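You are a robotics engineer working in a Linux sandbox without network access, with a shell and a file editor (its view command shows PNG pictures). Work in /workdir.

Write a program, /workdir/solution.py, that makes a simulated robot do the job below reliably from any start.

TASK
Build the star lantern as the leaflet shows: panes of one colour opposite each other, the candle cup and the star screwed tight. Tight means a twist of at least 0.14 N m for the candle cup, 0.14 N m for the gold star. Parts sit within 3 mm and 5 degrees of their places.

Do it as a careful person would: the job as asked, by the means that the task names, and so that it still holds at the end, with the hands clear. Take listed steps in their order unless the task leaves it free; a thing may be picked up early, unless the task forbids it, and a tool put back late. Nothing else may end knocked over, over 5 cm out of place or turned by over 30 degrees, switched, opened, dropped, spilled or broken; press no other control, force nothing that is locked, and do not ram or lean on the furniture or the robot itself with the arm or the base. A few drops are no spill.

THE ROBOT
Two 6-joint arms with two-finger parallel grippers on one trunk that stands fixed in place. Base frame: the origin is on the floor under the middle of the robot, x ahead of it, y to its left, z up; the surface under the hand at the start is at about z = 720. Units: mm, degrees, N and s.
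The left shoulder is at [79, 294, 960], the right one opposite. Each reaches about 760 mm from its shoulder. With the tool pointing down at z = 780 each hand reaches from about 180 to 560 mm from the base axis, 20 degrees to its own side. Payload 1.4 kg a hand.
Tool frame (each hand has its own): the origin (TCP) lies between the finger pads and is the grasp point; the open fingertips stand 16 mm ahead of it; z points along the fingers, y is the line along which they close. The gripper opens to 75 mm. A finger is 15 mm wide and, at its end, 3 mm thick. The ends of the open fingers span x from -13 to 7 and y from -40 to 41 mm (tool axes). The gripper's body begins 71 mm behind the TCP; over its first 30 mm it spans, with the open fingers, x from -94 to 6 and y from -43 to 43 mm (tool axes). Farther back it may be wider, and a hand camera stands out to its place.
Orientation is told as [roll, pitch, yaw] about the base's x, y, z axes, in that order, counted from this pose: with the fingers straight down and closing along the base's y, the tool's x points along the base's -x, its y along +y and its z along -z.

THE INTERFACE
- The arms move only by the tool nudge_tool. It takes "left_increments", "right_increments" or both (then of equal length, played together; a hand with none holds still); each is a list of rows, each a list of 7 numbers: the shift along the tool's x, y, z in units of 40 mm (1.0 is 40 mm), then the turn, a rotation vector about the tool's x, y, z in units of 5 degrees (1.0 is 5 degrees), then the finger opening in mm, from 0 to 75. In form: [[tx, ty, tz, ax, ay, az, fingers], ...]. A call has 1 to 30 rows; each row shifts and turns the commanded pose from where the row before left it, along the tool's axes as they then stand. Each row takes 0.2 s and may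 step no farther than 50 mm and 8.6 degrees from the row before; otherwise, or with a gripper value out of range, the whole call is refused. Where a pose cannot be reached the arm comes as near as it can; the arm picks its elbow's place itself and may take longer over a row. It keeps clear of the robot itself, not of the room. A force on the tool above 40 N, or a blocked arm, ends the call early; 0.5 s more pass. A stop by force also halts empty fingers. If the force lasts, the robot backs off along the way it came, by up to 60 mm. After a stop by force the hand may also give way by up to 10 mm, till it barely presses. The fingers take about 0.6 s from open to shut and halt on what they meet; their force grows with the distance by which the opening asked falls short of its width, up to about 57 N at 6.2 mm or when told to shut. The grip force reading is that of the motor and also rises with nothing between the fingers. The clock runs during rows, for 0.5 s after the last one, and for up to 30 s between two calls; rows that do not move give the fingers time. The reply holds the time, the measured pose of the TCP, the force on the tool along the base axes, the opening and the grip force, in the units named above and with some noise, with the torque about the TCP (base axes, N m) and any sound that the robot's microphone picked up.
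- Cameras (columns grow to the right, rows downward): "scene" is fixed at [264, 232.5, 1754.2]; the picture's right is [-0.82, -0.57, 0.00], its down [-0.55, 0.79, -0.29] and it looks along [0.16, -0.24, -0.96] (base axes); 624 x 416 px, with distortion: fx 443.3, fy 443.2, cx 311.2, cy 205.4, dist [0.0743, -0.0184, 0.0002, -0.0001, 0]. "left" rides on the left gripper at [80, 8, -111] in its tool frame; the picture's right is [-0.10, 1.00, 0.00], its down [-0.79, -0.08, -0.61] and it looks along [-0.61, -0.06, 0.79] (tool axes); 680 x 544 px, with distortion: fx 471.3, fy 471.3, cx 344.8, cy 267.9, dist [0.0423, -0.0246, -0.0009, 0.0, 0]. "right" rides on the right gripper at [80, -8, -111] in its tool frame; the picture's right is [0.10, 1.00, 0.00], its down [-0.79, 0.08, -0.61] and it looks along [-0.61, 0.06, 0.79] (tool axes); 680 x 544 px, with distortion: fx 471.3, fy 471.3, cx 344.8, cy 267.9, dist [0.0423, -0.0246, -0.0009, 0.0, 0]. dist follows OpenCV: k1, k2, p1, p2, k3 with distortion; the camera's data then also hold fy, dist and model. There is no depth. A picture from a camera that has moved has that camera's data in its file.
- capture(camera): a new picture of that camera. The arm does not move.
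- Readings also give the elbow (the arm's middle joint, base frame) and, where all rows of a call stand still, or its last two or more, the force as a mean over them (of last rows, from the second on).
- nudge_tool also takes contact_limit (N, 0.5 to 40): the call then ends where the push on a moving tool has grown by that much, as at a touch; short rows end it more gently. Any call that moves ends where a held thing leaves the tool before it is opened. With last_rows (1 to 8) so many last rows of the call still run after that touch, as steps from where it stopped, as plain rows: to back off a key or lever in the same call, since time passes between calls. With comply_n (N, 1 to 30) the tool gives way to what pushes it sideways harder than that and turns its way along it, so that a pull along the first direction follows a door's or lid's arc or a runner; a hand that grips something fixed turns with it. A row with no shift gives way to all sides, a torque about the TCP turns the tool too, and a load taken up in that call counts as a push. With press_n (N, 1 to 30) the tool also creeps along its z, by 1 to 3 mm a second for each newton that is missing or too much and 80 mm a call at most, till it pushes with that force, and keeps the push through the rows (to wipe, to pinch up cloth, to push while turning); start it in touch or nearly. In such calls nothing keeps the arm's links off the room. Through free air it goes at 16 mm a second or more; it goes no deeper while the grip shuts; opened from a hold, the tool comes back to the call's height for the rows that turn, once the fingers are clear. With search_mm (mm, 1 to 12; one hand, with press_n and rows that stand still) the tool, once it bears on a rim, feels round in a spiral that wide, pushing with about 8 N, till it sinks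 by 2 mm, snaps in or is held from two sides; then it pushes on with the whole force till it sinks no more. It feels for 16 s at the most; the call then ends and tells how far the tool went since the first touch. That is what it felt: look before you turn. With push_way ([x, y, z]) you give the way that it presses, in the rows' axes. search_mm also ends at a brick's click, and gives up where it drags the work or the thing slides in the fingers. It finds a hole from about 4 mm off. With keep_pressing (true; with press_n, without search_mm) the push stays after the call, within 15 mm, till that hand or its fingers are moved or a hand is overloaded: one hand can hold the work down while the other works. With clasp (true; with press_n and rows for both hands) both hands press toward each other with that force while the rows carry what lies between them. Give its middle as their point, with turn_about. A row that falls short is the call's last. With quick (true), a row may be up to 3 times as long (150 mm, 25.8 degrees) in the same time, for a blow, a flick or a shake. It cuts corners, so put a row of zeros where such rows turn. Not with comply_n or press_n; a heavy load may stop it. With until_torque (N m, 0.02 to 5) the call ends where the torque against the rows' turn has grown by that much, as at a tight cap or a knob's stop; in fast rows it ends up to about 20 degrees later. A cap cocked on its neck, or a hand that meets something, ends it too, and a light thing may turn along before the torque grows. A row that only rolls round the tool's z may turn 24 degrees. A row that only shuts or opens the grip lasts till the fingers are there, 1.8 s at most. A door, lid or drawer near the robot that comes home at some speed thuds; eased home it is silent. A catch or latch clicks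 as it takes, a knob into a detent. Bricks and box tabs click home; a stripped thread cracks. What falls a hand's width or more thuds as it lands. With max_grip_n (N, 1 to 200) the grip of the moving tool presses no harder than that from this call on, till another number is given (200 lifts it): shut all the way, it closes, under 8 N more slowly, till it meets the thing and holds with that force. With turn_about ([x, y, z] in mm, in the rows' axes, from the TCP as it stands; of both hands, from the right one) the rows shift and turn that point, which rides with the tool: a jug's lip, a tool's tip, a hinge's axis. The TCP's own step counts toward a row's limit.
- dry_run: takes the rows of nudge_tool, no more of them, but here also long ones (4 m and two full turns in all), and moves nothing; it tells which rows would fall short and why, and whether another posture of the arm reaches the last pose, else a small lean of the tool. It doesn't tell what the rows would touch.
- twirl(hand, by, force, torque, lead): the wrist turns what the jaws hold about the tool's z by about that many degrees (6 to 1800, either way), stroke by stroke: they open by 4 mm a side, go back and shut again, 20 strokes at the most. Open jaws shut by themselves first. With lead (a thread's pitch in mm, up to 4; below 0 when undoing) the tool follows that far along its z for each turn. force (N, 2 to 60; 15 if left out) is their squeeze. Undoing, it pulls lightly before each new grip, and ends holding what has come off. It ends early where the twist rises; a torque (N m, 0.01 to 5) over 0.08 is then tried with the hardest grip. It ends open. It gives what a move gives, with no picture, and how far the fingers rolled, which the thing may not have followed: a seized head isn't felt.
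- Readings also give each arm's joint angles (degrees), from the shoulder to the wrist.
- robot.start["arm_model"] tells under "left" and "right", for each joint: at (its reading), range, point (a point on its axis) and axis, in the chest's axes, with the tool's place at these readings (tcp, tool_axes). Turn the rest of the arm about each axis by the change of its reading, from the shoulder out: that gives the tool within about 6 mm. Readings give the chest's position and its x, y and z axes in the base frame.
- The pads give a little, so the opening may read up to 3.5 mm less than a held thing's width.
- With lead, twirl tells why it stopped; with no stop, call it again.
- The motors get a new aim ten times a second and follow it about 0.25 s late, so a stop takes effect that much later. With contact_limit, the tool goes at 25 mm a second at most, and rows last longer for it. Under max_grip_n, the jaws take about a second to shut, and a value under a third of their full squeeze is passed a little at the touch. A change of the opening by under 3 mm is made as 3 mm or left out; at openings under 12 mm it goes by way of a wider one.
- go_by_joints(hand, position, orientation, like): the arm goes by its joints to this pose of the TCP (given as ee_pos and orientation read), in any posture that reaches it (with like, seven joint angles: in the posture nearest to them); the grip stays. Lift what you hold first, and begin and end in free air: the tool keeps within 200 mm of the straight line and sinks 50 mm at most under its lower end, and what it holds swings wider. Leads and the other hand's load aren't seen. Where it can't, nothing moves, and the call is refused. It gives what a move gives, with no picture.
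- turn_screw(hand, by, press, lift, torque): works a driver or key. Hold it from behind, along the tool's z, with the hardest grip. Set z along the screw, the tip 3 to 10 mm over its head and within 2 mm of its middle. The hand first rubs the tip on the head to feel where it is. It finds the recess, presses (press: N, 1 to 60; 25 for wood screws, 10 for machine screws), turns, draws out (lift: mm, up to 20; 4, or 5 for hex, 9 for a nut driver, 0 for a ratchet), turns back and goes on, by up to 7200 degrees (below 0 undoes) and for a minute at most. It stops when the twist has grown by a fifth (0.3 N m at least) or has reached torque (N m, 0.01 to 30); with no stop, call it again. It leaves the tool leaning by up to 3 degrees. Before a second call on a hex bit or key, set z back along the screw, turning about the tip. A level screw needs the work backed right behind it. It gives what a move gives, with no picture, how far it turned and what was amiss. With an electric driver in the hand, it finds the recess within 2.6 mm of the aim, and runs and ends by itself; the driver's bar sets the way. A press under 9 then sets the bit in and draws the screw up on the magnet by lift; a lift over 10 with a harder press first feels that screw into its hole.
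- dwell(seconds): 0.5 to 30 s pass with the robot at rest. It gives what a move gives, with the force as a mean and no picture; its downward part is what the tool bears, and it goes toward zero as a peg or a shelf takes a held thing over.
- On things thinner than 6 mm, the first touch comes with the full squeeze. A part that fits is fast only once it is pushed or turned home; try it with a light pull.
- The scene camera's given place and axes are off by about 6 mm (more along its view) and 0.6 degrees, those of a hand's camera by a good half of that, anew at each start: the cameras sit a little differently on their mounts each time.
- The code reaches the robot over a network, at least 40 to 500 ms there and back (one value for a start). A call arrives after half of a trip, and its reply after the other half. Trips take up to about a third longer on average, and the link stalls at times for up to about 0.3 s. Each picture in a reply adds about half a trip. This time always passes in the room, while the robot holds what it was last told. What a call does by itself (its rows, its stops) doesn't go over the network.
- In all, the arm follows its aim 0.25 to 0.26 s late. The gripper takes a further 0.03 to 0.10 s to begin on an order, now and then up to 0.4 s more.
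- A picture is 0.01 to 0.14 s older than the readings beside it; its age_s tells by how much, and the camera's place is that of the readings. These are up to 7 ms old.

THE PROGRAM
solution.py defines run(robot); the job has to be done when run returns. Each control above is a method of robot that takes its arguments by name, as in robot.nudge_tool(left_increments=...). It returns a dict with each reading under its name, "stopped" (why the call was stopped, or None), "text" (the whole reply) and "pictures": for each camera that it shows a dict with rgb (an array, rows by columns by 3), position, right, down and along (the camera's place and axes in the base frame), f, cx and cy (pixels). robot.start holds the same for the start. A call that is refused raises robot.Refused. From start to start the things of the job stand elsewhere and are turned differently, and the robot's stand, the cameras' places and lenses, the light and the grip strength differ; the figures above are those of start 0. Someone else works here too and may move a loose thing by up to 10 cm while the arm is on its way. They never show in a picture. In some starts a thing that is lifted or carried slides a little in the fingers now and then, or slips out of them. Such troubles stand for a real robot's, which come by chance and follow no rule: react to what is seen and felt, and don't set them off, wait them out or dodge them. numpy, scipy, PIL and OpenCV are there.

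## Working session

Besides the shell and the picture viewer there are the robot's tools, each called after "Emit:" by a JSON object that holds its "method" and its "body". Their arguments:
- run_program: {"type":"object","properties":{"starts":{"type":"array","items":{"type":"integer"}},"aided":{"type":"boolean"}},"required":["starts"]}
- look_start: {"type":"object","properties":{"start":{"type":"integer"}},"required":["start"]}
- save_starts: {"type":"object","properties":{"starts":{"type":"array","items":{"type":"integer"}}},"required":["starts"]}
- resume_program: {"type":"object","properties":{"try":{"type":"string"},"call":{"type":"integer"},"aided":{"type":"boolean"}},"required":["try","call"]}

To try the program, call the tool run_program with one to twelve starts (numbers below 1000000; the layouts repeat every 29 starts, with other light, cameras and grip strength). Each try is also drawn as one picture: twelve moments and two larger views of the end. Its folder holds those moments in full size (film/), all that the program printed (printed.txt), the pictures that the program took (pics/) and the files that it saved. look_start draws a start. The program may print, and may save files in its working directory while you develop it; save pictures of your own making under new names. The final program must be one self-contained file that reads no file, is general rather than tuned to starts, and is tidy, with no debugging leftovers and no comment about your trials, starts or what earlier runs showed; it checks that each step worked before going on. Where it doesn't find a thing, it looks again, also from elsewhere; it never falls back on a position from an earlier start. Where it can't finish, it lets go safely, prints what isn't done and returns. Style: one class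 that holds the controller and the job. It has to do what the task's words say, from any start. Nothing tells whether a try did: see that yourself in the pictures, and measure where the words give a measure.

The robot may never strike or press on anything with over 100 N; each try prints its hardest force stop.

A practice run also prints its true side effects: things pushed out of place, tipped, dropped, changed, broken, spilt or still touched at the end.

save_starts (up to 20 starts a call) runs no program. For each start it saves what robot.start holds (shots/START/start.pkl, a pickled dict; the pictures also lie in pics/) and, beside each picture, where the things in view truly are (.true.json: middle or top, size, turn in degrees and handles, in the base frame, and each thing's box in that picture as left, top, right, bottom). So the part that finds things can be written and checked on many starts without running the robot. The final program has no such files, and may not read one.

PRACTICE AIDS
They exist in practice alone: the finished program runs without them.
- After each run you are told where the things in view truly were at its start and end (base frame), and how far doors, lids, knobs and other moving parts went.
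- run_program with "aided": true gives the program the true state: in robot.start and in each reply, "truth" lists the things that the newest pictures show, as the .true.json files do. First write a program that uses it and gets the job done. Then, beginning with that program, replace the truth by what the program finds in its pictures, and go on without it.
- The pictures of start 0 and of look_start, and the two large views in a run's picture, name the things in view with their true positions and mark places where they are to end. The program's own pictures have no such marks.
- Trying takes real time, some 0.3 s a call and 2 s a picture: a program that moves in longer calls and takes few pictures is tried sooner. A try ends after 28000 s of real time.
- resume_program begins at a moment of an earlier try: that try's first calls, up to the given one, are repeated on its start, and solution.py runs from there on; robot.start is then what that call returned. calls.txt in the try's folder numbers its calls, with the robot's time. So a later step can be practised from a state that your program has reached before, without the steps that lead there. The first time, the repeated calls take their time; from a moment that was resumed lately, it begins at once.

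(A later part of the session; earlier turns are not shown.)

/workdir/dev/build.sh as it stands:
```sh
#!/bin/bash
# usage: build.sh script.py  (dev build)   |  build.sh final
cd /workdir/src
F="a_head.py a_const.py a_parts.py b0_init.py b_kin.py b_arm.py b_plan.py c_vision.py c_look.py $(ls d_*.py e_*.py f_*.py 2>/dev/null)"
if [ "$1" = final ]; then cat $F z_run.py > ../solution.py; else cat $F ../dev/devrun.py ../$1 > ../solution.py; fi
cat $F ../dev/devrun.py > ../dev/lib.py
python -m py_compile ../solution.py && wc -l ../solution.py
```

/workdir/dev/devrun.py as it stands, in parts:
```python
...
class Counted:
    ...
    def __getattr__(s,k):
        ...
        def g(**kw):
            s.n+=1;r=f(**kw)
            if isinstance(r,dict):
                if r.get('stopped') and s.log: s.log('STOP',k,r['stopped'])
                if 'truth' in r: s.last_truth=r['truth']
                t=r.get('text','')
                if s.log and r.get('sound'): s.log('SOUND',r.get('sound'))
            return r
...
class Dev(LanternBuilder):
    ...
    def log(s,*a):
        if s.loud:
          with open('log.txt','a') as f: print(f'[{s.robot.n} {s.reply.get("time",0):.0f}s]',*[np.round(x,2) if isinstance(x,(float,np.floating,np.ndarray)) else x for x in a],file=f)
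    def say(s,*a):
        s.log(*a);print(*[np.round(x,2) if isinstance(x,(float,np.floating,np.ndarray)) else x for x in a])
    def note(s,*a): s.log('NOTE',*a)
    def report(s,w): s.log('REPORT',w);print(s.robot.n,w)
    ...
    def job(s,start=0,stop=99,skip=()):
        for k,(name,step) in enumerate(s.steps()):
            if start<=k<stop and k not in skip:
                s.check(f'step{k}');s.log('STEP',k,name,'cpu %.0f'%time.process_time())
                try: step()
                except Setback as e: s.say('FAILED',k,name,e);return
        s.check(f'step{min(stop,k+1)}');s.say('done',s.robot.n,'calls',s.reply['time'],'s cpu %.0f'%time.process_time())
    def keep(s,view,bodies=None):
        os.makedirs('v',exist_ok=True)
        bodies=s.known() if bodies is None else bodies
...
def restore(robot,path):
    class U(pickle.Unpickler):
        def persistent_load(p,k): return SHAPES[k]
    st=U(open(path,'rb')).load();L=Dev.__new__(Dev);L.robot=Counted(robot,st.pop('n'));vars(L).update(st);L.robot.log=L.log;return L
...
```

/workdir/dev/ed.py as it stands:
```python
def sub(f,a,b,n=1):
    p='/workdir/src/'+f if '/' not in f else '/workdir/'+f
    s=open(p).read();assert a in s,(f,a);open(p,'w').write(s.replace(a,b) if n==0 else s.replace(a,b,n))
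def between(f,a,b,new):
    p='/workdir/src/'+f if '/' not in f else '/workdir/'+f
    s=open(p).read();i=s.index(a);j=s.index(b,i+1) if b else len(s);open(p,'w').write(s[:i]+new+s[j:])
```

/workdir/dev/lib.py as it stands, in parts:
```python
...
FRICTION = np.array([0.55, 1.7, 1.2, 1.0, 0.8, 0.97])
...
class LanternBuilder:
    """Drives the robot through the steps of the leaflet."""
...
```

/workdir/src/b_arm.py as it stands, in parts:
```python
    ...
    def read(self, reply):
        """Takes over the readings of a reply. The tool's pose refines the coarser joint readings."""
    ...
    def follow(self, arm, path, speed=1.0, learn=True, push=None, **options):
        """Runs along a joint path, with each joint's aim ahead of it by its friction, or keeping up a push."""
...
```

Emit:
{"method": "run_program", "body": {"starts": [0,1,4], "aided": true}}

```text
start 0: the program crashed; ended at 1076 s after 495 calls; force stops 0; side effects: none; picture: runs/020_start0/film.png
truly, at the start (base frame, mm): short candle middle [415.0, -103.0, 765.0], turned -8.0 degrees; grooved post middle [430.0, 210.0, 807.0], turned -90.0 degrees; grooved post middle [430.0, 270.0, 807.0], turned -90.0 degrees; grooved post middle [430.0, 330.0, 807.0], turned -90.0 degrees; grooved post middle [430.0, 390.0, 807.0], turned -90.0 degrees; red pane middle [440.0, -217.0, 793.0], turned 0.0 degrees; green pane middle [440.0, -269.0, 793.0], turned 0.0 degrees; red pane middle [440.0, -321.0, 793.0], turned 0.0 degrees; green pane middle [440.0, -373.0, 793.0], turned 0.0 degrees; top frame middle [588.0, 276.0, 738.0], turned -38.0 degrees; tin roof middle [600.0, -240.0, 768.0], turned -90.0 degrees; candle cup middle [415.0, -41.0, 744.0], turned -148.0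 degrees; gold star middle [357.0, -75.0, 737.0], turned 36.0 degrees; lantern board middle [515.0, 10.0, 734.0], turned -90.0 degrees; lantern base middle [560.0, 10.0, 742.0], turned -90.0 degrees; yellow t-shirt middle [685.0, -532.0, 758.0], its own corners (two of the hem, then the upper outer ends) [[687.0, -605.0, 721.0], [677.0, -544.0, 721.0], [771.0, -477.0, 721.0], [605.0, -586.0, 721.0]], the middle of its top edge [687.0, -452.0, 732.0], 18% lying open
truly, at the end (base frame, mm): short candle middle [558.0, 9.0, 797.0], turned -54.0 degrees; grooved post middle [430.0, 209.0, 807.0], turned -90.0 degrees; grooved post middle [609.0, 59.0, 811.0], turned 0.0 degrees; grooved post middle [509.0, -41.0, 811.0], turned 180.0 degrees; grooved post middle [609.0, -41.0, 811.0], turned -90.0 degrees; red pane middle [440.0, -219.0, 793.0], turned 0.0 degrees; green pane middle [440.0, -271.0, 793.0], turned 0.0 degrees; red pane middle [440.0, -323.0, 793.0], turned 0.0 degrees; green pane middle [440.0, -375.0, 793.0], turned 0.0 degrees; top frame middle [588.0, 275.0, 738.0], turned -38.0 degrees; tin roof middle [600.0, -241.0, 768.0], turned -90.0 degrees; candle cup middle [559.0, 9.0, 762.0], turned -147.0 degrees; gold star middle [356.0, -75.0, 737.0], turned 36.0 degrees; lantern board middle [515.0, 9.0, 734.0], turned -90.0 degrees; lantern base middle [559.0, 9.0, 742.0], turned -90.0 degrees
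cent call last):
  File "<frozen runpy>", line 203, in _run_module_as_main
  File "<frozen runpy>", line 88, in _run_code
  File "solution.py", line 1859, in run
    L=begin(robot);L.survey();L.log([p.colour for p in L.panes]);L.job(0,8)
                                                                 ~~~~~^^^^^
  File "solution.py", line 1791, in job
    try: step()
         ~~~~^^
  File "solution.py", line 1735, in <lambda>
    yield name + ' post', lambda: self.install(self.posts, spun(turn) @ SEATS['post'])
                                  ~~~~~~~~~~~~^^^^^^^^^^^^^^^^^^^^^^^^^^^^^^^^^^^^^^^^
  File "solution.py", line 1700, in install
    self.locate(part)
    ~~~~~~~~~~~^^^^^^
  File "solution.py", line 1211, in locate
    if self.find(view, part) and self.inspect(part):
                                 ~~~~~~~~~~~~^^^^^^
  File "solution.py", line 1220, in inspect
    if self.watch(arm, middle, [part], (215, 270)):
       ~~~~~~~~~~^^^^^^^^^^^^^^^^^^^^^^^^^^^^^^^^^
  File "solution.py", line 1029, in watch
    costs = [self.insight(arm, posture, subjects) + np.abs(posture - arm.joints).max() / 400 for posture in postures]
             ~~~~~~~~~~~~^^^^^^^^^^^^^^^^^^^^^^^^
  File "solution.py", line 1009, in insight
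    for body, mark in zip(bodies, self.outlines(view, bodies, [], 14)) if len(mark[0])]
                                  ~~~~~~~~~~~~~^^^^^^^^^^^^^^^^^^^^^^
  File "solution.py", line 775, in outlines
    marks = [self.edge_marks(view, body, spacing) for body in bodies]
             ~~~~~~~~~~~~~~~^^^^^^^^^^^^^^^^^^^^^
  File "solution.py", line 759, in edge_marks
    eye = placed(inverse(body.pose), view.pose[:3, 3])
                 ~~~~~~~^^^^^^^^^^^
  File "solution.py", line 41, in inverse
    return np.linalg.inv(matrix)
           ~~~~~~~~~~~~~^^^^^^^^
    _assert_stacked_square(a)
    ~~~~~~~~~~~~~~~~~~~~~~^^^
    raise LinAlgError('%d-dimensional array given. Array must be '
            'at least two-dimensional' % a.ndim)
numpy.linalg.LinAlgError: 0-dimensional array given. Array must be at least two-dimensional

start 1: the program crashed; ended at 1888 s after 818 calls; force stops 0; side effects: none; picture: runs/020_start1/film.png
truly, at the start (base frame, mm): short candle middle [411.0, -105.0, 765.0], turned 36.0 degrees; grooved post middle [480.0, 160.0, 807.0], turned -90.0 degrees; grooved post middle [480.0, 220.0, 807.0], turned -90.0 degrees; grooved post middle [480.0, 280.0, 807.0], turned -90.0 degrees; grooved post middle [480.0, 340.0, 807.0], turned -90.0 degrees; red pane middle [490.0, -267.0, 793.0], turned 0.0 degrees; green pane middle [490.0, -319.0, 793.0], turned 0.0 degrees; red pane middle [490.0, -371.0, 793.0], turned 0.0 degrees; green pane middle [490.0, -423.0, 793.0], turned 0.0 degrees; top frame middle [637.0, 226.0, 738.0], turned 114.0 degrees; tin roof middle [664.0, -382.0, 768.0], turned 120.0 degrees; candle cup middle [532.0, 101.0, 744.0], turned -60.0 degrees; gold star middle [395.0, -184.0, 735.0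], turned -26.0 degrees; lantern board middle [565.0, -40.0, 734.0], turned -90.0 degrees; lantern base middle [610.0, -40.0, 742.0], turned -90.0 degrees
truly, at the end (base frame, mm): short candle middle [607.0, -40.0, 797.0], turned 45.0 degrees; grooved post middle [483.0, 148.0, 809.0], turned -90.0 degrees; grooved post middle [658.0, -91.0, 811.0], turned -90.0 degrees; grooved post middle [479.0, 280.0, 807.0], turned -90.0 degrees; grooved post middle [479.0, 340.0, 807.0], turned -90.0 degrees; red pane middle [488.0, -268.0, 793.0], turned 0.0 degrees; green pane middle [488.0, -320.0, 793.0], turned 0.0 degrees; red pane middle [488.0, -372.0, 793.0], turned 0.0 degrees; green pane middle [488.0, -424.0, 793.0], turned 0.0 degrees; top frame middle [636.0, 226.0, 738.0], turned 114.0 degrees; tin roof middle [662.0, -382.0, 768.0], turned 120.0 degrees; candle cup middle [608.0, -40.0, 762.0], turned -75.0 degrees; gold star middle [392.0, -184.0, 735.0], turned -31.0 degrees
cent call last):
  File "<frozen runpy>", line 203, in _run_module_as_main
  File "<frozen runpy>", line 88, in _run_code
  File "solution.py", line 1859, in run
    L=begin(robot);L.survey();L.log([p.colour for p in L.panes]);L.job(0,8)
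                                                                 ~~~~~^^^^^
  File "solution.py", line 1791, in job
    try: step()
         ~~~~^^
  File "solution.py", line 1735, in <lambda>
    yield name + ' post', lambda: self.install(self.posts, spun(turn) @ SEATS['post'])
                                  ~~~~~~~~~~~~^^^^^^^^^^^^^^^^^^^^^^^^^^^^^^^^^^^^^^^^
  File "solution.py", line 1700, in install
    self.locate(part)
    ~~~~~~~~~~~^^^^^^
  File "solution.py", line 1211, in locate
    if self.find(view, part) and self.inspect(part):
                                 ~~~~~~~~~~~~^^^^^^
  File "solution.py", line 1220, in inspect
    if self.watch(arm, middle, [part], (215, 270)):
       ~~~~~~~~~~^^^^^^^^^^^^^^^^^^^^^^^^^^^^^^^^^
  File "solution.py", line 1029, in watch
    costs = [self.insight(arm, posture, subjects) + np.abs(posture - arm.joints).max() / 400 for posture in postures]
             ~~~~~~~~~~~~^^^^^^^^^^^^^^^^^^^^^^^^
  File "solution.py", line 1009, in insight
    for body, mark in zip(bodies, self.outlines(view, bodies, [], 14)) if len(mark[0])]
                                  ~~~~~~~~~~~~~^^^^^^^^^^^^^^^^^^^^^^
  File "solution.py", line 775, in outlines
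    marks = [self.edge_marks(view, body, spacing) for body in bodies]
             ~~~~~~~~~~~~~~~^^^^^^^^^^^^^^^^^^^^^
  File "solution.py", line 759, in edge_marks
    eye = placed(inverse(body.pose), view.pose[:3, 3])
                 ~~~~~~~^^^^^^^^^^^
  File "solution.py", line 41, in inverse
    return np.linalg.inv(matrix)
           ~~~~~~~~~~~~~^^^^^^^^
    _assert_stacked_square(a)
    ~~~~~~~~~~~~~~~~~~~~~~^^^
    raise LinAlgError('%d-dimensional array given. Array must be '
            'at least two-dimensional' % a.ndim)
numpy.linalg.LinAlgError: 0-dimensional array given. Array must be at least two-dimensional

start 4: the program crashed; ended at 1195 s after 703 calls; force stops 0; side effects: none; picture: runs/020_start4/film.png
truly, at the start (base frame, mm): short candle middle [469.0, -160.0, 765.0], turned -24.0 degrees; grooved post middle [480.0, 110.0, 807.0], turned -90.0 degrees; grooved post middle [480.0, 170.0, 807.0], turned -90.0 degrees; grooved post middle [480.0, 230.0, 807.0], turned -90.0 degrees; grooved post middle [480.0, 290.0, 807.0], turned -90.0 degrees; red pane middle [490.0, -317.0, 793.0], turned 0.0 degrees; green pane middle [490.0, -369.0, 793.0], turned 0.0 degrees; red pane middle [490.0, -421.0, 793.0], turned 0.0 degrees; green pane middle [490.0, -473.0, 793.0], turned 0.0 degrees; top frame middle [660.0, 198.0, 738.0], turned 90.0 degrees; tin roof middle [656.0, -440.0, 768.0], turned -158.0 degrees; candle cup middle [570.0, 49.0, 744.0], turned -30.0 degrees; gold star middle [397.0, -146.0, 733.0], turned 112.0 degrees
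truly, at the end (base frame, mm): short candle middle [611.0, -90.0, 797.0], turned -21.0 degrees; grooved post middle [480.0, 110.0, 807.0], turned -90.0 degrees; grooved post middle [480.0, 170.0, 807.0], turned -90.0 degrees; grooved post middle [660.0, -141.0, 811.0], turned -90.0 degrees; grooved post middle [480.0, 290.0, 807.0], turned -90.0 degrees; red pane middle [490.0, -318.0, 793.0], turned 0.0 degrees; green pane middle [490.0, -370.0, 793.0], turned 0.0 degrees; red pane middle [490.0, -422.0, 793.0], turned 0.0 degrees; green pane middle [490.0, -474.0, 793.0], turned 0.0 degrees; top frame middle [660.0, 198.0, 738.0], turned 90.0 degrees; tin roof middle [656.0, -440.0, 768.0], turned -158.0 degrees; candle cup middle [610.0, -90.0, 762.0], turned -59.0 degrees; gold star middle [397.0, -145.0, 733.0], turned 110.0 degrees; lantern board middle [565.0, -90.0, 734.0], turned -90.0 degrees; lantern base middle [610.0, -90.0, 742.0], turned -90.0 degrees
cent call last):
  File "<frozen runpy>", line 203, in _run_module_as_main
  File "<frozen runpy>", line 88, in _run_code
  File "solution.py", line 1859, in run
    L=begin(robot);L.survey();L.log([p.colour for p in L.panes]);L.job(0,8)
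                                                                 ~~~~~^^^^^
  File "solution.py", line 1791, in job
    try: step()
         ~~~~^^
  File "solution.py", line 1735, in <lambda>
    yield name + ' post', lambda: self.install(self.posts, spun(turn) @ SEATS['post'])
                                  ~~~~~~~~~~~~^^^^^^^^^^^^^^^^^^^^^^^^^^^^^^^^^^^^^^^^
  File "solution.py", line 1700, in install
    self.locate(part)
    ~~~~~~~~~~~^^^^^^
  File "solution.py", line 1211, in locate
    if self.find(view, part) and self.inspect(part):
                                 ~~~~~~~~~~~~^^^^^^
  File "solution.py", line 1220, in inspect
    if self.watch(arm, middle, [part], (215, 270)):
       ~~~~~~~~~~^^^^^^^^^^^^^^^^^^^^^^^^^^^^^^^^^
  File "solution.py", line 1029, in watch
    costs = [self.insight(arm, posture, subjects) + np.abs(posture - arm.joints).max() / 400 for posture in postures]
             ~~~~~~~~~~~~^^^^^^^^^^^^^^^^^^^^^^^^
  File "solution.py", line 1009, in insight
    for body, mark in zip(bodies, self.outlines(view, bodies, [], 14)) if len(mark[0])]
                                  ~~~~~~~~~~~~~^^^^^^^^^^^^^^^^^^^^^^
  File "solution.py", line 775, in outlines
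    marks = [self.edge_marks(view, body, spacing) for body in bodies]
             ~~~~~~~~~~~~~~~^^^^^^^^^^^^^^^^^^^^^
  File "solution.py", line 759, in edge_marks
    eye = placed(inverse(body.pose), view.pose[:3, 3])
                 ~~~~~~~^^^^^^^^^^^
  File "solution.py", line 41, in inverse
    return np.linalg.inv(matrix)
           ~~~~~~~~~~~~~^^^^^^^^
    _assert_stacked_square(a)
    ~~~~~~~~~~~~~~~~~~~~~~^^^
    raise LinAlgError('%d-dimensional array given. Array must be '
            'at least two-dimensional' % a.ndim)
numpy.linalg.LinAlgError: 0-dimensional array given. Array must be at least two-dimensional
```

```bash
cd /workdir; cat > dev/lg.sh <<'EOF'
#!/bin/bash
# lg.sh RUN [pattern] : short log
grep -E "${2:-STEP|PLAN|REPORT|SEAT|STOP|SOUND|FAILED|UNSURE|CRASH|done}" /workdir/runs/$1/log.txt | sed -E 's/ +/ /g; s/\[ /[/g; s/ \]/]/g' | cut -c1-${3:-170}
EOF
chmod +x dev/lg.sh; dev/lg.sh 020_start0; dev/lg.sh 020_start0 "NOTE|TOOK" | awk 'NR<=7 || NR>24'
```

```text
[23 83s] STEP 0 candle cup cpu 19
[23 83s] PLAN cup left 3.95 grip [0. 0. 25.] tilt 35 berth h0 lean0 cpu 1
[60 156s] SEAT cup 0.76 [0.05 0.01 4.24 0.02 -0.16 -0.1]
[60 156s] STEP 1 screwing the cup tight cpu 32
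[189 480s] STOP nudge_tool stopped in row 17 (left hand): the torque grew by the amount asked; the commanded pose is now the measured one
[219 567s] STOP nudge_tool stopped in row 6 (left hand): the torque grew by the amount asked; the commanded pose is now the measured one
[235 609s] STOP nudge_tool stopped in row 6 (left hand): the held thing left the tool; the commanded pose is now the measured one
[243 629s] STEP 2 candle cpu 58
[243 629s] PLAN candle left 3.97 grip [0. 0. 52.] tilt 30 berth h0 lean0 cpu 1
[282 695s] SEAT candle 0.75 [-0.69 0.2 -0.12 0.05 0. 0.06]
[282 695s] STEP 3 far right post cpu 68
[282 695s] PLAN post left 4.28 grip [0. 0. 95.] tilt 50 berth h0 lean0 cpu 0
[297 744s] look left UNSURE 0.53 19 chg [0. 0. 0. 0. 0. 0.] cpu 0.3
[307 757s] look left UNSURE 0.72 68 chg [0. 0. 0. 0. 0. 0.] cpu 0.4
[309 757s] look left UNSURE 0.72 68 chg [0. 0. 0. 0. 0. 0.] cpu 0.4
[314 768s] look left UNSURE 0.78 97 chg [0. 0. 0. 0. 0. 0.] cpu 0.4
[322 782s] look left UNSURE 0.75 95 chg [0. 0. 0. 0. 0. 0.] cpu 0.4
[323 782s] SEAT post 0.84 [-0.26 -0.42 0.13 -0.06 0.06 -0.11]
[323 782s] STEP 4 far left post cpu 81
[323 782s] PLAN post left 3.84 grip [0. 0. 112.] tilt 40 berth h0 lean0 cpu 0
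[383 888s] SEAT post 0.85 [0.33 0.28 0.02 -0.09 0.15 0.35]
[383 888s] STEP 5 near right post cpu 99
[383 888s] PLAN post left 4.34 grip [0. 0. 112.] tilt 40 berth h0 lean0 cpu 0
[395 913s] REPORT the left arm does not take a new aim; trying again
[395 913s] PLAN post left 3.97 grip [0. 0. 112.] tilt 40 berth h0 lean0 cpu 0
[486 1046s] SEAT post 0.23 None
[486 1046s] REPORT the post is not on its seat; trying again
[34 108s] TOOK cup 31.1 57.1
[72 187s] NOTE stroke True 99.86 30.7 [-0.06, 0.09, 0.12]
[79 199s] NOTE gap 3.86
[83 217s] NOTE stroke True 99.08 31.4 [0.08, 0.08, 0.13]
[90 228s] NOTE gap 3.53
[94 244s] NOTE stroke True 99.05 31.4 [0.08, 0.13, 0.13]
[101 256s] NOTE gap 3.17
[212 549s] NOTE gap 0.41
[220 570s] NOTE stroke False 67.2 31.1 [0.0, -0.01, 0.0]
[226 578s] NOTE gap 0.44
[236 613s] NOTE stroke False 94.8 0.0 [-0.02, -0.04, -0.02]
[242 624s] NOTE gap 0.45
[259 656s] TOOK candle 20.4 57.3
[291 726s] TOOK post 19.2 56.9
[331 804s] TOOK post 19.2 57.9
[390 906s] TOOK post 19.2 56.8
```

```bash
cd /workdir; dev/lg.sh 020_start0 "NOTE" | tail -12; echo; dev/lg.sh 020_start0 "." 200 | awk -F'[][ ]' '$2>=395' | grep -v "look.*sure" | grep -v vague | cut -c1-190 | awk 'NR<14 || /SWUNG|LETGO|SEAT|obs/' | tail -42; sed -n 393,398p runs/020_start0/calls.txt | cut -c1-250
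```

```text
[162 418s] NOTE stroke True 98.99 31.4 [0.02, 0.12, 0.14]
[169 431s] NOTE gap 1.1
[174 449s] NOTE stroke True 98.86 31.4 [0.05, 0.15, 0.16]
[181 461s] NOTE gap 0.75
[190 487s] NOTE stroke False 95.86 31.1 [-0.08, -0.11, 0.05]
[196 498s] NOTE gap 0.39
[205 537s] NOTE stroke True 97.91 31.1 [0.09, -0.03, 0.58]
[212 549s] NOTE gap 0.41
[220 570s] NOTE stroke False 67.2 31.1 [0.0, -0.01, 0.0]
[226 578s] NOTE gap 0.44
[236 613s] NOTE stroke False 94.8 0.0 [-0.02, -0.04, -0.02]
[242 624s] NOTE gap 0.45

[395 913s] REPORT the left arm does not take a new aim; trying again
[395 913s] PLAN post left 3.97 grip [0. 0. 112.] tilt 40 berth h0 lean0 cpu 0
[399 919s] measure post 0.83 408 chg [-0.26 -1.42 0.07 -1.42 0.17 0.33] sd [0.12 0.32 0.13 0.24 0.06 0.19] true [-0.3 -1.5 0.2] t2 y-180.0
[410 937s] trim False 10 [5.88 4.78 6.34 -0.07 -1. 0.76] -> [5.57 5.42 6.3 -0.12 -1.6 -0.56]
[410 937s] line False [-5.14 -0.93 -0.14 -0.3 1.58 0.34]
[412 937s] measure post 0.82 400 chg [-0.96 4.73 0.34 2.21 0.46 0.06] sd [0.12 0.31 0.14 0.22 0.06 0.19] true [-0.5 -1.9 0.5] t3 y-179.0
[412 937s] obs [-5.1 -1.35 -0.41 2.06 1.69 0.72] base [-0.58 0.53 0.01]
[423 957s] trim False 10 [7.85 3.65 6.53 0.05 -1.68 0.47] -> [5.77 3.78 6.07 -0.41 -0.96 2.91]
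[423 957s] line False [-5.22 -0.84 -0.42 2.06 1.7 0.59]
[425 957s] measure post 0.8 390 chg [-0.07 2.25 0.09 1.04 -0.03 -0.04] sd [0.13 0.34 0.14 0.26 0.07 0.2] true [-0.1 -2.2 0.5] t1 y178.0
[425 957s] obs [-3.89 -0.8 -0.43 1.15 0.51 -2.75] base [-0.46 0.36 -0.06]
[436 976s] trim False 10 [6.55 2.74 6.38 -0.34 -1.22 0.32] -> [-0.02 2.06 18.1 -2.77 -1.36 2.34]
[436 976s] line False [-3.95 -0.69 -0.44 1.15 0.51 -2.68]
[438 976s] obs [-0. 0.88 -13.47 3.3 1.16 -2.42] base [-0.52 0.23 -0.08]
[451 996s] obs [-0.13 0.68 -13.65 2.58 0.15 0.64] base [-0.6 0.17 -0.04]
[464 1014s] obs [-0.04 0.61 -13.72 1.88 0.5 1.44] base [-0.63 0.09 -0.03]
[476 1033s] off SWUNG1 [0.69 -1.11 -15.01 2.83 1.01 2.1] F [-7.1 8.6 11.5] aim-q [0.02 -0.16 1.21 -0.47 0.19 0.] w 19.2
[478 1033s] obs [0.07 0.94 -13.24 3.96 1.24 2.15] base [-0.6 0. -0.02]
[480 1039s] off LETGO [-1.57 -6.99 -17.57 -1.19 0.89 -0.59] F [-4.6 7.8 17.] aim-q [0. 2.62 2.41 2.93 2.68 0.52] w 19.2
[486 1046s] SEAT post 0.23 None
393 919.2 s nudge_tool
394 919.5 s capture
395 920.5 s capture
396 923.7 s nudge_tool
397 925.1 s nudge_tool
398 926.5 s nudge_tool
```

```bash
cd /workdir; dev/lg.sh 020_start1 "STEP|PLAN|REPORT|SEAT|STOP|SOUND" 130; dev/lg.sh 020_start4 "STEP|PLAN|REPORT|SEAT|STOP|SOUND" 130
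```

```text
[24 84s] STEP 0 candle cup cpu 19
[24 84s] PLAN cup right 3.92 grip [0. 0. 25.] tilt 40 berth h0 lean0 cpu 1
[88 197s] SEAT cup 0.65 [0.29 0.09 4.21 0.35 0. -0.12]
[88 197s] STEP 1 screwing the cup tight cpu 35
[264 601s] STOP nudge_tool stopped in row 19 (right hand): the torque grew by the amount asked; the commanded pose is now the meas
[288 666s] STOP nudge_tool stopped in row 19 (right hand): the torque grew by the amount asked; the commanded pose is now the meas
[342 797s] STOP nudge_tool stopped in row 19 (right hand): the torque grew by the amount asked; the commanded pose is now the meas
[460 1098s] STOP nudge_tool stopped in row 19 (right hand): the torque grew by the amount asked; the commanded pose is now the mea
[489 1174s] STOP nudge_tool stopped in row 7 (right hand): the held thing left the tool; the commanded pose is now the measured on
[577 1387s] STOP nudge_tool stopped in row 19 (right hand): the torque grew by the amount asked; the commanded pose is now the mea
[603 1451s] STOP nudge_tool stopped in row 19 (right hand): the torque grew by the amount asked; the commanded pose is now the mea
[617 1478s] STOP nudge_tool stopped in row 26 (right hand): the torque grew by the amount asked; the commanded pose is now the mea
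[625 1499s] STEP 2 candle cpu 105
[625 1499s] PLAN candle right 3.97 grip [0. 0. 52.] tilt 40 berth h0 lean0 cpu 0
[689 1601s] SEAT candle 0.76 [-0.45 0.35 -0.22 -0.52 -0.09 -0.02]
[689 1601s] STEP 3 far right post cpu 113
[689 1601s] PLAN post right 3.86 grip [0. 0. 112.] tilt 80 berth h0 lean0 cpu 0
[778 1754s] SEAT post 0.73 [0.1 -0.31 0.92 -0.16 -0.04 -0.01]
[778 1754s] STEP 4 far left post cpu 130
[778 1754s] PLAN post right 3.03 grip [-6.93 0. 116.] tilt 60 via cpu 2
[783 1762s] REPORT the right arm does not take a new aim; trying again
[783 1762s] PLAN post right 2.94 grip [-8. 0. 112.] tilt 90 via cpu 3
[789 1784s] REPORT the post is not where it was; trying again
[812 1862s] REPORT the post is not to be found; trying again
[23 75s] STEP 0 candle cup cpu 17
[23 75s] PLAN cup right 3.95 grip [0. 0. 25.] tilt 35 berth h0 lean0 cpu 1
[73 158s] SEAT cup 0.7 [0.45 -0.01 4.11 0.11 -0.27 -0.01]
[73 158s] STEP 1 screwing the cup tight cpu 31
[423 792s] STOP nudge_tool stopped in row 4 (right hand): the torque grew by the amount asked; the commanded pose is now the measu
[433 811s] STOP nudge_tool stopped in row 4 (right hand): the torque grew by the amount asked; the commanded pose is now the measu
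[441 824s] STEP 2 candle cpu 80
[441 824s] PLAN candle right 3.97 grip [0. 0. 52.] tilt 30 berth h0 lean0 cpu 1
[475 876s] SEAT candle 0.73 [0.76 -0.18 -0.34 0.14 0.32 0.01]
[475 876s] STEP 3 far right post cpu 88
[475 876s] PLAN post right 4.07 grip [0. 0. 112.] tilt 80 berth h0 lean0 cpu 0
[594 1049s] REPORT the post does not go in; trying again
[594 1049s] PLAN post right 3.18 grip [0. 0. 95.] tilt 80 berth h0 lean0 cpu 0
[694 1162s] SEAT post 0.64 [0.84 -0.35 0.47 0.04 0.16 0.64]
[694 1162s] STEP 4 far left post cpu 138
[694 1162s] PLAN post left 2.52 grip [0. 6.93 132.] tilt 60 berth h0 lean0 cpu 0
[696 1169s] REPORT the post is not where it was; trying again
```

```bash
cd /workdir; cat > dev/seg.sh <<'EOF'
#!/bin/bash
# seg.sh RUN from to [pattern] [width]
awk -F'[][ ]' -v a=$2 -v b=$3 '$2>=a && $2<=b' /workdir/runs/$1/log.txt | grep -E "${4:-.}" | grep -vE "look \w+ sure|vague|CHECKP" | sed -E 's/ +/ /g; s/\[ /[/g; s/ \]/]/g; s/ [0-9]+s\]/]/' | cut -c1-${5:-170}
EOF
chmod +x dev/seg.sh; dev/seg.sh 020_start4 475 535 "." 165; dev/seg.sh 020_start4 74 125 NOTE;  dev/seg.sh 020_start4 694 700; dev/seg.sh 020_start1 779 790; grep -n -i -m3 "refus" runs/020_start0/calls.txt runs/020_start1/calls.txt; sed -n 388,394p runs/020_start0/calls.txt
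```

```text
[475] measure candle 0.73 119 chg [0.74 -0.19 -0.34 0.14 0.31 0.03] sd [0.31 0.23 0.17 0.2 0.32 2.95] true [-0.9 0.2 0.3] t0 y-22.0
[475] SEAT candle 0.73 [0.76 -0.18 -0.34 0.14 0.32 0.01]
[475] STEP 3 far right post cpu 88
[475] PLAN post right 4.07 grip [0. 0. 112.] tilt 80 berth h0 lean0 cpu 0
[479] measure post 0.88 231 chg [-1.46 -0.12 -0.44 0.09 -0.47 0.16] sd [1.01 0.15 0.33 0.08 0.52 0.22] true [2.1 0.2 0.4] t0 y-90.0
[485] trim True 4 [0.76 -2.63 -3.53 -0.33 -0.03 -0.51] -> [-1.22 0.73 -0.23 0.07 -0.59 -0.18]
[488] grasp 0.7 199 chg [0.34 0.82 -0.06 0.07 0.7 0.52] w 19.4
[488] TOOK post 19.4 59.0
[494] look right UNSURE 0.66 28 chg [0. 0. 0. 0. 0. 0.] cpu 0.4
[494] measure post 0.67 216 chg [2.41 1.53 7.48 0.37 -0.25 -0.25] sd [0.41 1.73 0.27 0.74 0.2 0.54] true [-0.1 -1.8 -0.4] t0 y-91.0
[501] trim True 6 [3.09 -0.99 4.76 0.46 -0.82 -0.42] -> [0.33 0.29 1.3 0.78 -0. -0.32]
[501] line False [-0.39 2.61 22.32 0.21 0.41 -0.07]
[503] look right UNSURE 0.7 47 chg [0. 0. 0. 0. 0. 0.] cpu 0.4
[503] measure post 0.67 225 chg [-0.45 1.14 0.25 0.01 0.07 -0.] sd [0.36 1.48 0.27 0.73 0.2 0.52] true [-0.3 -3.9 -0.] t1 y-91.0
[503] obs [0.83 1.64 3.9 -0.57 -0.37 0.36] base [-0.19 0.24 -0.93]
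[503] line True [0.88 1.64 3.89 -0.57 -0.37 0.42]
[505] look right UNSURE 0.69 47 chg [0. 0. 0. 0. 0. 0.] cpu 0.4
[505] measure post 0.67 225 chg [-0.04 0.12 0.15 -0.03 -0.02 -0.2] sd [0.43 1.83 0.27 1.09 0.27 0.54] true [-0.2 -4.1 -0.2] t1 y-91.0
[505] obs [0.85 1.76 4.04 -0.61 -0.38 0.22] base [-0.18 0.21 -0.93]
[507] trim True 2 [0.78 -1.05 0.95 0.77 -0.08 -0.17] -> [-0.15 -0.23 -0.15 0.73 0.15 0.17]
[507] line False [0.83 1.78 4.03 -0.6 -0.38 0.21]
[509] look right UNSURE 0.72 40 chg [0. 0. 0. 0. 0. 0.] cpu 0.3
[509] measure post 0.67 226 chg [-0.06 0.31 -0.01 0.1 0.06 0.15] sd [0.44 1.89 0.26 1.08 0.26 0.54] true [0.2 -3.4 -0.2] t1 y-91.0
[509] obs [1.66 1.31 5.08 -0.47 -0.55 0.02] base [-0.2 0.29 -0.91]
[509] line True [1.68 1.22 5.08 -0.48 -0.55 0.01]
[512] off SWUNG3 [2.08 1.37 -1.59 -0.39 -0.76 0.01] F [-6.2 -0.8 5.8] aim-q [0. 2.53 0.01 1.42 0. 0.] w 19.4
[514] look right UNSURE 0.66 48 chg [0. 0. 0. 0. 0. 0.] cpu 0.4
[514] measure post 0.66 222 chg [0.53 -0.42 2.2 -0.03 -0.15 -0.21] sd [0.38 1.54 0.26 0.73 0.2 0.52] true [-0.2 -3.1 -0.7] t2 y-91.0
[514] obs [2.6 0.95 0.62 -0.42 -0.92 -0.21] base [-0.15 0.3 -0.88]
[520] look right UNSURE 0.6 35 chg [0. 0. 0. 0. 0. 0.] cpu 0.3
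[520] measure post 0.67 227 chg [-1.08 1.08 -2.82 0.05 0.22 0.3] sd [0.37 1.62 0.27 0.73 0.18 0.51] true [0.5 -3. -0.8] t1 y-90.0
[520] obs [-1.79 2.57 16.69 0.1 0.28 0.52] base [-0.18 0.07 -0.77]
[526] trim True 5 [2.79 0.52 4.24 0.5 -0.73 -0.18] -> [0.48 0.08 1.5 0.28 -0.05 -0.07]
[526] line False [-1.94 2.65 16.68 0.11 0.29 0.37]
[528] look right UNSURE 0.56 37 chg [0. 0. 0. 0. 0. 0.] cpu 0.3
[528] measure post 0.67 224 chg [0.13 -1.35 0.5 -0.09 -0.01 -0.29] sd [0.35 1.46 0.26 0.72 0.19 0.51] true [0.3 -4. -1.1] t1 y-91.0
[528] obs [1.26 -0.78 3.91 -0.2 -0.41 -0.21] base [-0.15 0.06 -0.74]
[528] line True [1.21 -0.79 3.91 -0.2 -0.41 -0.24]
[530] look right UNSURE 0.55 37 chg [0. 0. 0. 0. 0. 0.] cpu 0.4
[530] measure post 0.68 224 chg [0.04 -0.06 -0.04 -0.07 0.01 -0.08] sd [0.42 1.8 0.26 1.06 0.25 0.54] true [0.2 -4. -1.] t1 y-91.0
[530] obs [1.25 -0.85 3.87 -0.26 -0.39 -0.31] base [-0.11 0.24 -0.76]
[531] trim True 1 [0.36 1.73 1.09 0.41 -0.06 0.31] -> [0.41 -0.15 1.13 -0.06 -0.09 0.14]
[531] line False [1.23 -1.01 3.87 -0.26 -0.39 -0.29]
[533] look right UNSURE 0.69 40 chg [0. 0. 0. 0. 0. 0.] cpu 0.2
[533] measure post 0.65 226 chg [-0.07 1.01 -0.04 0.07 -0.05 0.2] sd [0.44 1.89 0.28 1.08 0.26 0.55] true [0.4 -4. -0.9] t1 y-90.0
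[533] obs [1.11 1.73 3.73 0.29 -0.41 0.05] base [-0.14 0.26 -0.82]
[535] trim True 2 [0.41 -1.22 1.14 -0.12 -0.04 -0.12] -> [0.26 0.08 1.06 -0.14 -0.02 0.34]
[535] line False [1.2 1.76 3.73 0.29 -0.41 0.11]
[83] NOTE stroke True 39.38 31.2 [-0.08, 0.12, 0.1]
[89] NOTE gap 4.01
[96] NOTE stroke True 39.5 30.8 [-0.06, 0.14, 0.13]
[102] NOTE gap 3.87
[107] NOTE stroke True 39.62 31.5 [-0.1, 0.14, 0.12]
[113] NOTE gap 3.78
[118] NOTE stroke True 39.37 31.2 [-0.05, 0.16, 0.16]
[124] NOTE gap 3.64
[694] look right UNSURE 0.79 73 chg [0. 0. 0. 0. 0. 0.] cpu 0.2
[694] measure post 0.64 542 chg [0.78 -0.22 0.47 0.05 0.15 0.61] sd [0.17 0.35 0.26 0.16 0.1 0.29] true [-0.9 -0.1 -0.7] t0 y-90.0
[694] SEAT post 0.64 [0.84 -0.35 0.47 0.04 0.16 0.64]
[694] STEP 4 far left post cpu 138
[694] PLAN post left 2.52 grip [0. 6.93 132.] tilt 60 berth h0 lean0 cpu 0
[696] measure post 0.0 0 chg [0. 0. 0. 0. 0. 0.] sd [1.5 1.5 0.5 1.5 1.5 2.] true [-0. 0. -0.] t0 y-90.0
[696] REPORT the post is not where it was; trying again
[783] REPORT the right arm does not take a new aim; trying again
[783] PLAN post right 2.94 grip [-8. 0. 112.] tilt 90 via cpu 3
[789] measure post 0.32 236 chg [-0.84 2.3 0.05 -1.57 -1.82 0.52] sd [1.29 0.68 0.47 0.23 0.71 0.48] true [-12.7 10.6 2.] t17 y-92.0
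[789] REPORT the post is not where it was; trying again
388 903.4 s nudge_tool
389 906.2 s nudge_tool
390 906.5 s capture
391 913.4 s nudge_tool
392 915.8 s nudge_tool
393 919.2 s nudge_tool
394 919.5 s capture
```

```bash
cd /workdir; cat > /tmp/e4.py <<'EOF'
exec(open('/workdir/dev/ed.py').read())
sub('dev/devrun.py',"            s.n+=1;r=f(**kw)\n","""            try: r=f(**kw)
            except s.Refused as e:
                if s.log: s.log('REFUSED',k,str(e)[:300])
                raise
            s.n+=1
""")
sub('dev/devrun.py',"                except Setback as e: s.say('FAILED',k,name,e);return\n","""                except Setback as e: s.say('FAILED',k,name,e);return
                except Exception as e:
                    import traceback;s.log('CRASH',traceback.format_exc()[-900:]);s.say('CRASH',k,repr(e)[:80]);return
""")
sub('dev/devrun.py',"    def note(s,*a)","""    def follow(s,arm,path,*a,**k):
        r=super().follow(arm,path,*a,**k);d=arm.joints-np.array(path)[-1]
        if r and (np.abs(d)>1+2*FRICTION).any(): s.log('SHORT',arm.name,d,'goal',np.array(path)[-1],s.reply['text'].split('\\n')[0][:250])
        return r
    def note(s,*a)""")
EOF
python /tmp/e4.py; cat > t/r1.py <<'EOF'
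def run(robot):
    L=restore(robot,'/workdir/runs/020_start0/ck/step5.pkl')
    a=L.anchor
    def anchor(arm):
        try: a(arm)
        except Setback: L.log('q',arm.joints,L.reply['text'][:700]);raise KeyError
    L.anchor=anchor;L.job(5,6)
EOF
dev/build.sh t/r1.py
```

```text
1874 ../solution.py
```

Emit:
{"method": "resume_program", "body": {"try": "020_start0", "call": 383}}

```text
start 0: the program crashed; ended at 889 s after 0 calls; force stops 0; side effects: none; picture: runs/021_start0/film.png
truly, at the start (base frame, mm): short candle middle [415.0, -103.0, 765.0], turned -8.0 degrees; grooved post middle [430.0, 210.0, 807.0], turned -90.0 degrees; grooved post middle [430.0, 270.0, 807.0], turned -90.0 degrees; grooved post middle [430.0, 330.0, 807.0], turned -90.0 degrees; grooved post middle [430.0, 390.0, 807.0], turned -90.0 degrees; red pane middle [440.0, -217.0, 793.0], turned 0.0 degrees; green pane middle [440.0, -269.0, 793.0], turned 0.0 degrees; red pane middle [440.0, -321.0, 793.0], turned 0.0 degrees; green pane middle [440.0, -373.0, 793.0], turned 0.0 degrees; top frame middle [588.0, 276.0, 738.0], turned -38.0 degrees; tin roof middle [600.0, -240.0, 768.0], turned -90.0 degrees; candle cup middle [415.0, -41.0, 744.0], turned -148.0 degrees; gold star middle [357.0, -75.0, 737.0], turned 36.0 degrees; lantern board middle [515.0, 10.0, 734.0], turned -90.0 degrees; lantern base middle [560.0, 10.0, 742.0], turned -90.0 degrees; yellow t-shirt middle [685.0, -532.0, 758.0], its own corners (two of the hem, then the upper outer ends) [[687.0, -605.0, 721.0], [677.0, -544.0, 721.0], [771.0, -477.0, 721.0], [605.0, -586.0, 721.0]], the middle of its top edge [687.0, -452.0, 732.0], 18% lying open
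truly, at the end (base frame, mm): short candle middle [559.0, 11.0, 797.0], turned -54.0 degrees; grooved post middle [430.0, 210.0, 807.0], turned -90.0 degrees; grooved post middle [610.0, 61.0, 811.0], turned 0.0 degrees; grooved post middle [430.0, 330.0, 807.0], turned -90.0 degrees; grooved post middle [609.0, -39.0, 811.0], turned -90.0 degrees; red pane middle [440.0, -218.0, 793.0], turned 0.0 degrees; green pane middle [440.0, -270.0, 793.0], turned 0.0 degrees; red pane middle [440.0, -322.0, 793.0], turned 0.0 degrees; green pane middle [440.0, -374.0, 793.0], turned 0.0 degrees; top frame middle [588.0, 276.0, 738.0], turned -38.0 degrees; tin roof middle [600.0, -240.0, 768.0], turned -90.0 degrees; candle cup middle [559.0, 11.0, 762.0], turned -147.0 degrees; gold star middle [356.0, -75.0, 737.0], turned 36.0 degrees; lantern board middle [515.0, 10.0, 734.0], turned -90.0 degrees; lantern base middle [559.0, 11.0, 742.0], turned -90.0 degrees; lantern leaflet middle [820.0, 107.0, 853.0], turned -84.0 degrees
Traceback (most recent call last):
  File "solution.py", line 1874, in run
    L.anchor=anchor;L.job(5,6)
                    ~~~~~^^^^^
  File "solution.py", line 1798, in job
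    s.check(f'step{k}');s.log('STEP',k,name,'cpu %.0f'%time.process_time())
    ~~~~~~~^^^^^^^^^^^^
  File "solution.py", line 1844, in check
    with open(f'ck/{name}.pkl','wb') as f: P(f).dump(st)
                                           ~~~~~~~~~^^^^
AttributeError: Can't get local object 'run.<locals>.anchor'
```

```bash
cd /workdir; cat > t/r1.py <<'EOF'
def anchor(L,arm):
    try: LanternBuilder.anchor(L,arm)
    except Setback: L.log('q',arm.joints,L.reply['text'][:700]);raise KeyError
Dev.anchor=anchor
def run(robot):
    L=restore(robot,'/workdir/runs/020_start0/ck/step5.pkl');L.job(5,6)
EOF
dev/build.sh t/r1.py
```

```text
1873 ../solution.py
```

Emit:
{"method": "resume_program", "body": {"try": "020_start0", "call": 383}}

```text
start 0: the program ran to its end; ended at 914 s after 13 calls; force stops 0; side effects: farol post is still touched; picture: runs/022_start0/film.png
truly, at the start (base frame, mm): short candle middle [415.0, -103.0, 765.0], turned -8.0 degrees; grooved post middle [430.0, 210.0, 807.0], turned -90.0 degrees; grooved post middle [430.0, 270.0, 807.0], turned -90.0 degrees; grooved post middle [430.0, 330.0, 807.0], turned -90.0 degrees; grooved post middle [430.0, 390.0, 807.0], turned -90.0 degrees; red pane middle [440.0, -217.0, 793.0], turned 0.0 degrees; green pane middle [440.0, -269.0, 793.0], turned 0.0 degrees; red pane middle [440.0, -321.0, 793.0], turned 0.0 degrees; green pane middle [440.0, -373.0, 793.0], turned 0.0 degrees; top frame middle [588.0, 276.0, 738.0], turned -38.0 degrees; tin roof middle [600.0, -240.0, 768.0], turned -90.0 degrees; candle cup middle [415.0, -41.0, 744.0], turned -148.0 degrees; gold star middle [357.0, -75.0, 737.0], turned 36.0 degrees; lantern board middle [515.0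, 10.0, 734.0], turned -90.0 degrees; lantern base middle [560.0, 10.0, 742.0], turned -90.0 degrees; yellow t-shirt middle [685.0, -532.0, 758.0], its own corners (two of the hem, then the upper outer ends) [[687.0, -605.0, 721.0], [677.0, -544.0, 721.0], [771.0, -477.0, 721.0], [605.0, -586.0, 721.0]], the middle of its top edge [687.0, -452.0, 732.0], 18% lying open
truly, at the end (base frame, mm): grooved post middle [430.0, 210.0, 807.0], turned -90.0 degrees; grooved post middle [610.0, 61.0, 811.0], turned 0.0 degrees; grooved post middle [530.0, -18.0, 848.0], turned -176.0 degrees; grooved post middle [609.0, -39.0, 811.0], turned -90.0 degrees; red pane middle [440.0, -218.0, 793.0], turned 0.0 degrees; green pane middle [440.0, -270.0, 793.0], turned 0.0 degrees; red pane middle [440.0, -322.0, 793.0], turned 0.0 degrees; green pane middle [440.0, -374.0, 793.0], turned 0.0 degrees; top frame middle [588.0, 276.0, 738.0], turned -38.0 degrees; tin roof middle [600.0, -240.0, 768.0], turned -90.0 degrees; candle cup middle [559.0, 11.0, 762.0], turned -147.0 degrees; gold star middle [356.0, -75.0, 737.0], turned 36.0 degrees; lantern board middle [515.0, 10.0, 734.0], turned -90.0 degrees; lantern base middle [559.0, 11.0, 742.0], turned -90.0 degrees; lantern leaflet middle [820.0, 107.0, 853.0], turned -84.0 degrees
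CRASH 5 KeyError()
```

```bash
cd /workdir; cut -c1-420 runs/022_start0/log.txt | grep -v "look.*sure" | head -24
```

```text
[383 888s] CHECKPOINT step5 383
[383 888s] STEP 5 near right post cpu 1
[383 888s] PLAN post left 4.34 grip [  0.   0. 112.] tilt 40 berth h0 lean0 cpu 0
[385 895s]   measure post 0.78 371 chg [ 0.78  0.13 -0.12  0.06  0.47 -0.15] sd [0.98 0.14 0.21 0.06 0.46 0.25] true None
[385 895s]     vague 4.07
[388 902s]   trim True 1 [ 1.53 -0.38  1.45  0.19 -0.41 -0.41] -> [ 0.46 -0.15  0.78  0.13 -0.1  -0.14]
[391 906s]   grasp 0.71 291 chg [ 3.37  1.62 -3.78 -0.85  1.2   0.38] w 19.2
[391 906s] TOOK post 19.2 56.8
[392 913s] SHORT left [ 2.38  0.01 -0.91  0.01  2.93 -0.09] goal [-31.14  57.03 -43.36 -36.76 -33.63 -51.26] time: 912.9
[392 913s] REFUSED go_by_joints it found no way there; nothing moved
[392 913s] REFUSED go_by_joints it found no way there; nothing moved
[392 913s] REFUSED go_by_joints it found no way there; nothing moved
[392 913s] REFUSED go_by_joints it found no way there; nothing moved
[392 913s] q [-28.76  57.04 -44.27 -36.75 -30.69 -51.36] time: 912.9
left_ee_pos: [526.8, -21.1, 882.5]
left_orientation: [1.9, -38.2, -87.6]
left_wrist_force: [-0.2, 5.3, -0.6]
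left_wrist_torque: [-0.31, 0.22, -0.05]
left_gripper_width: 19.2
left_grip_force: 57.7
left_joint angles: [28.9, 57.0, 0.0, 45.7, 53.3, 59.2, -51.4]
left_elbow: [271.0, 182.9, 1103.9]
right_ee_pos: [493.5, -73.8, 861.6]
right_orientation: [-2.0, -45.2, 43.6]
```

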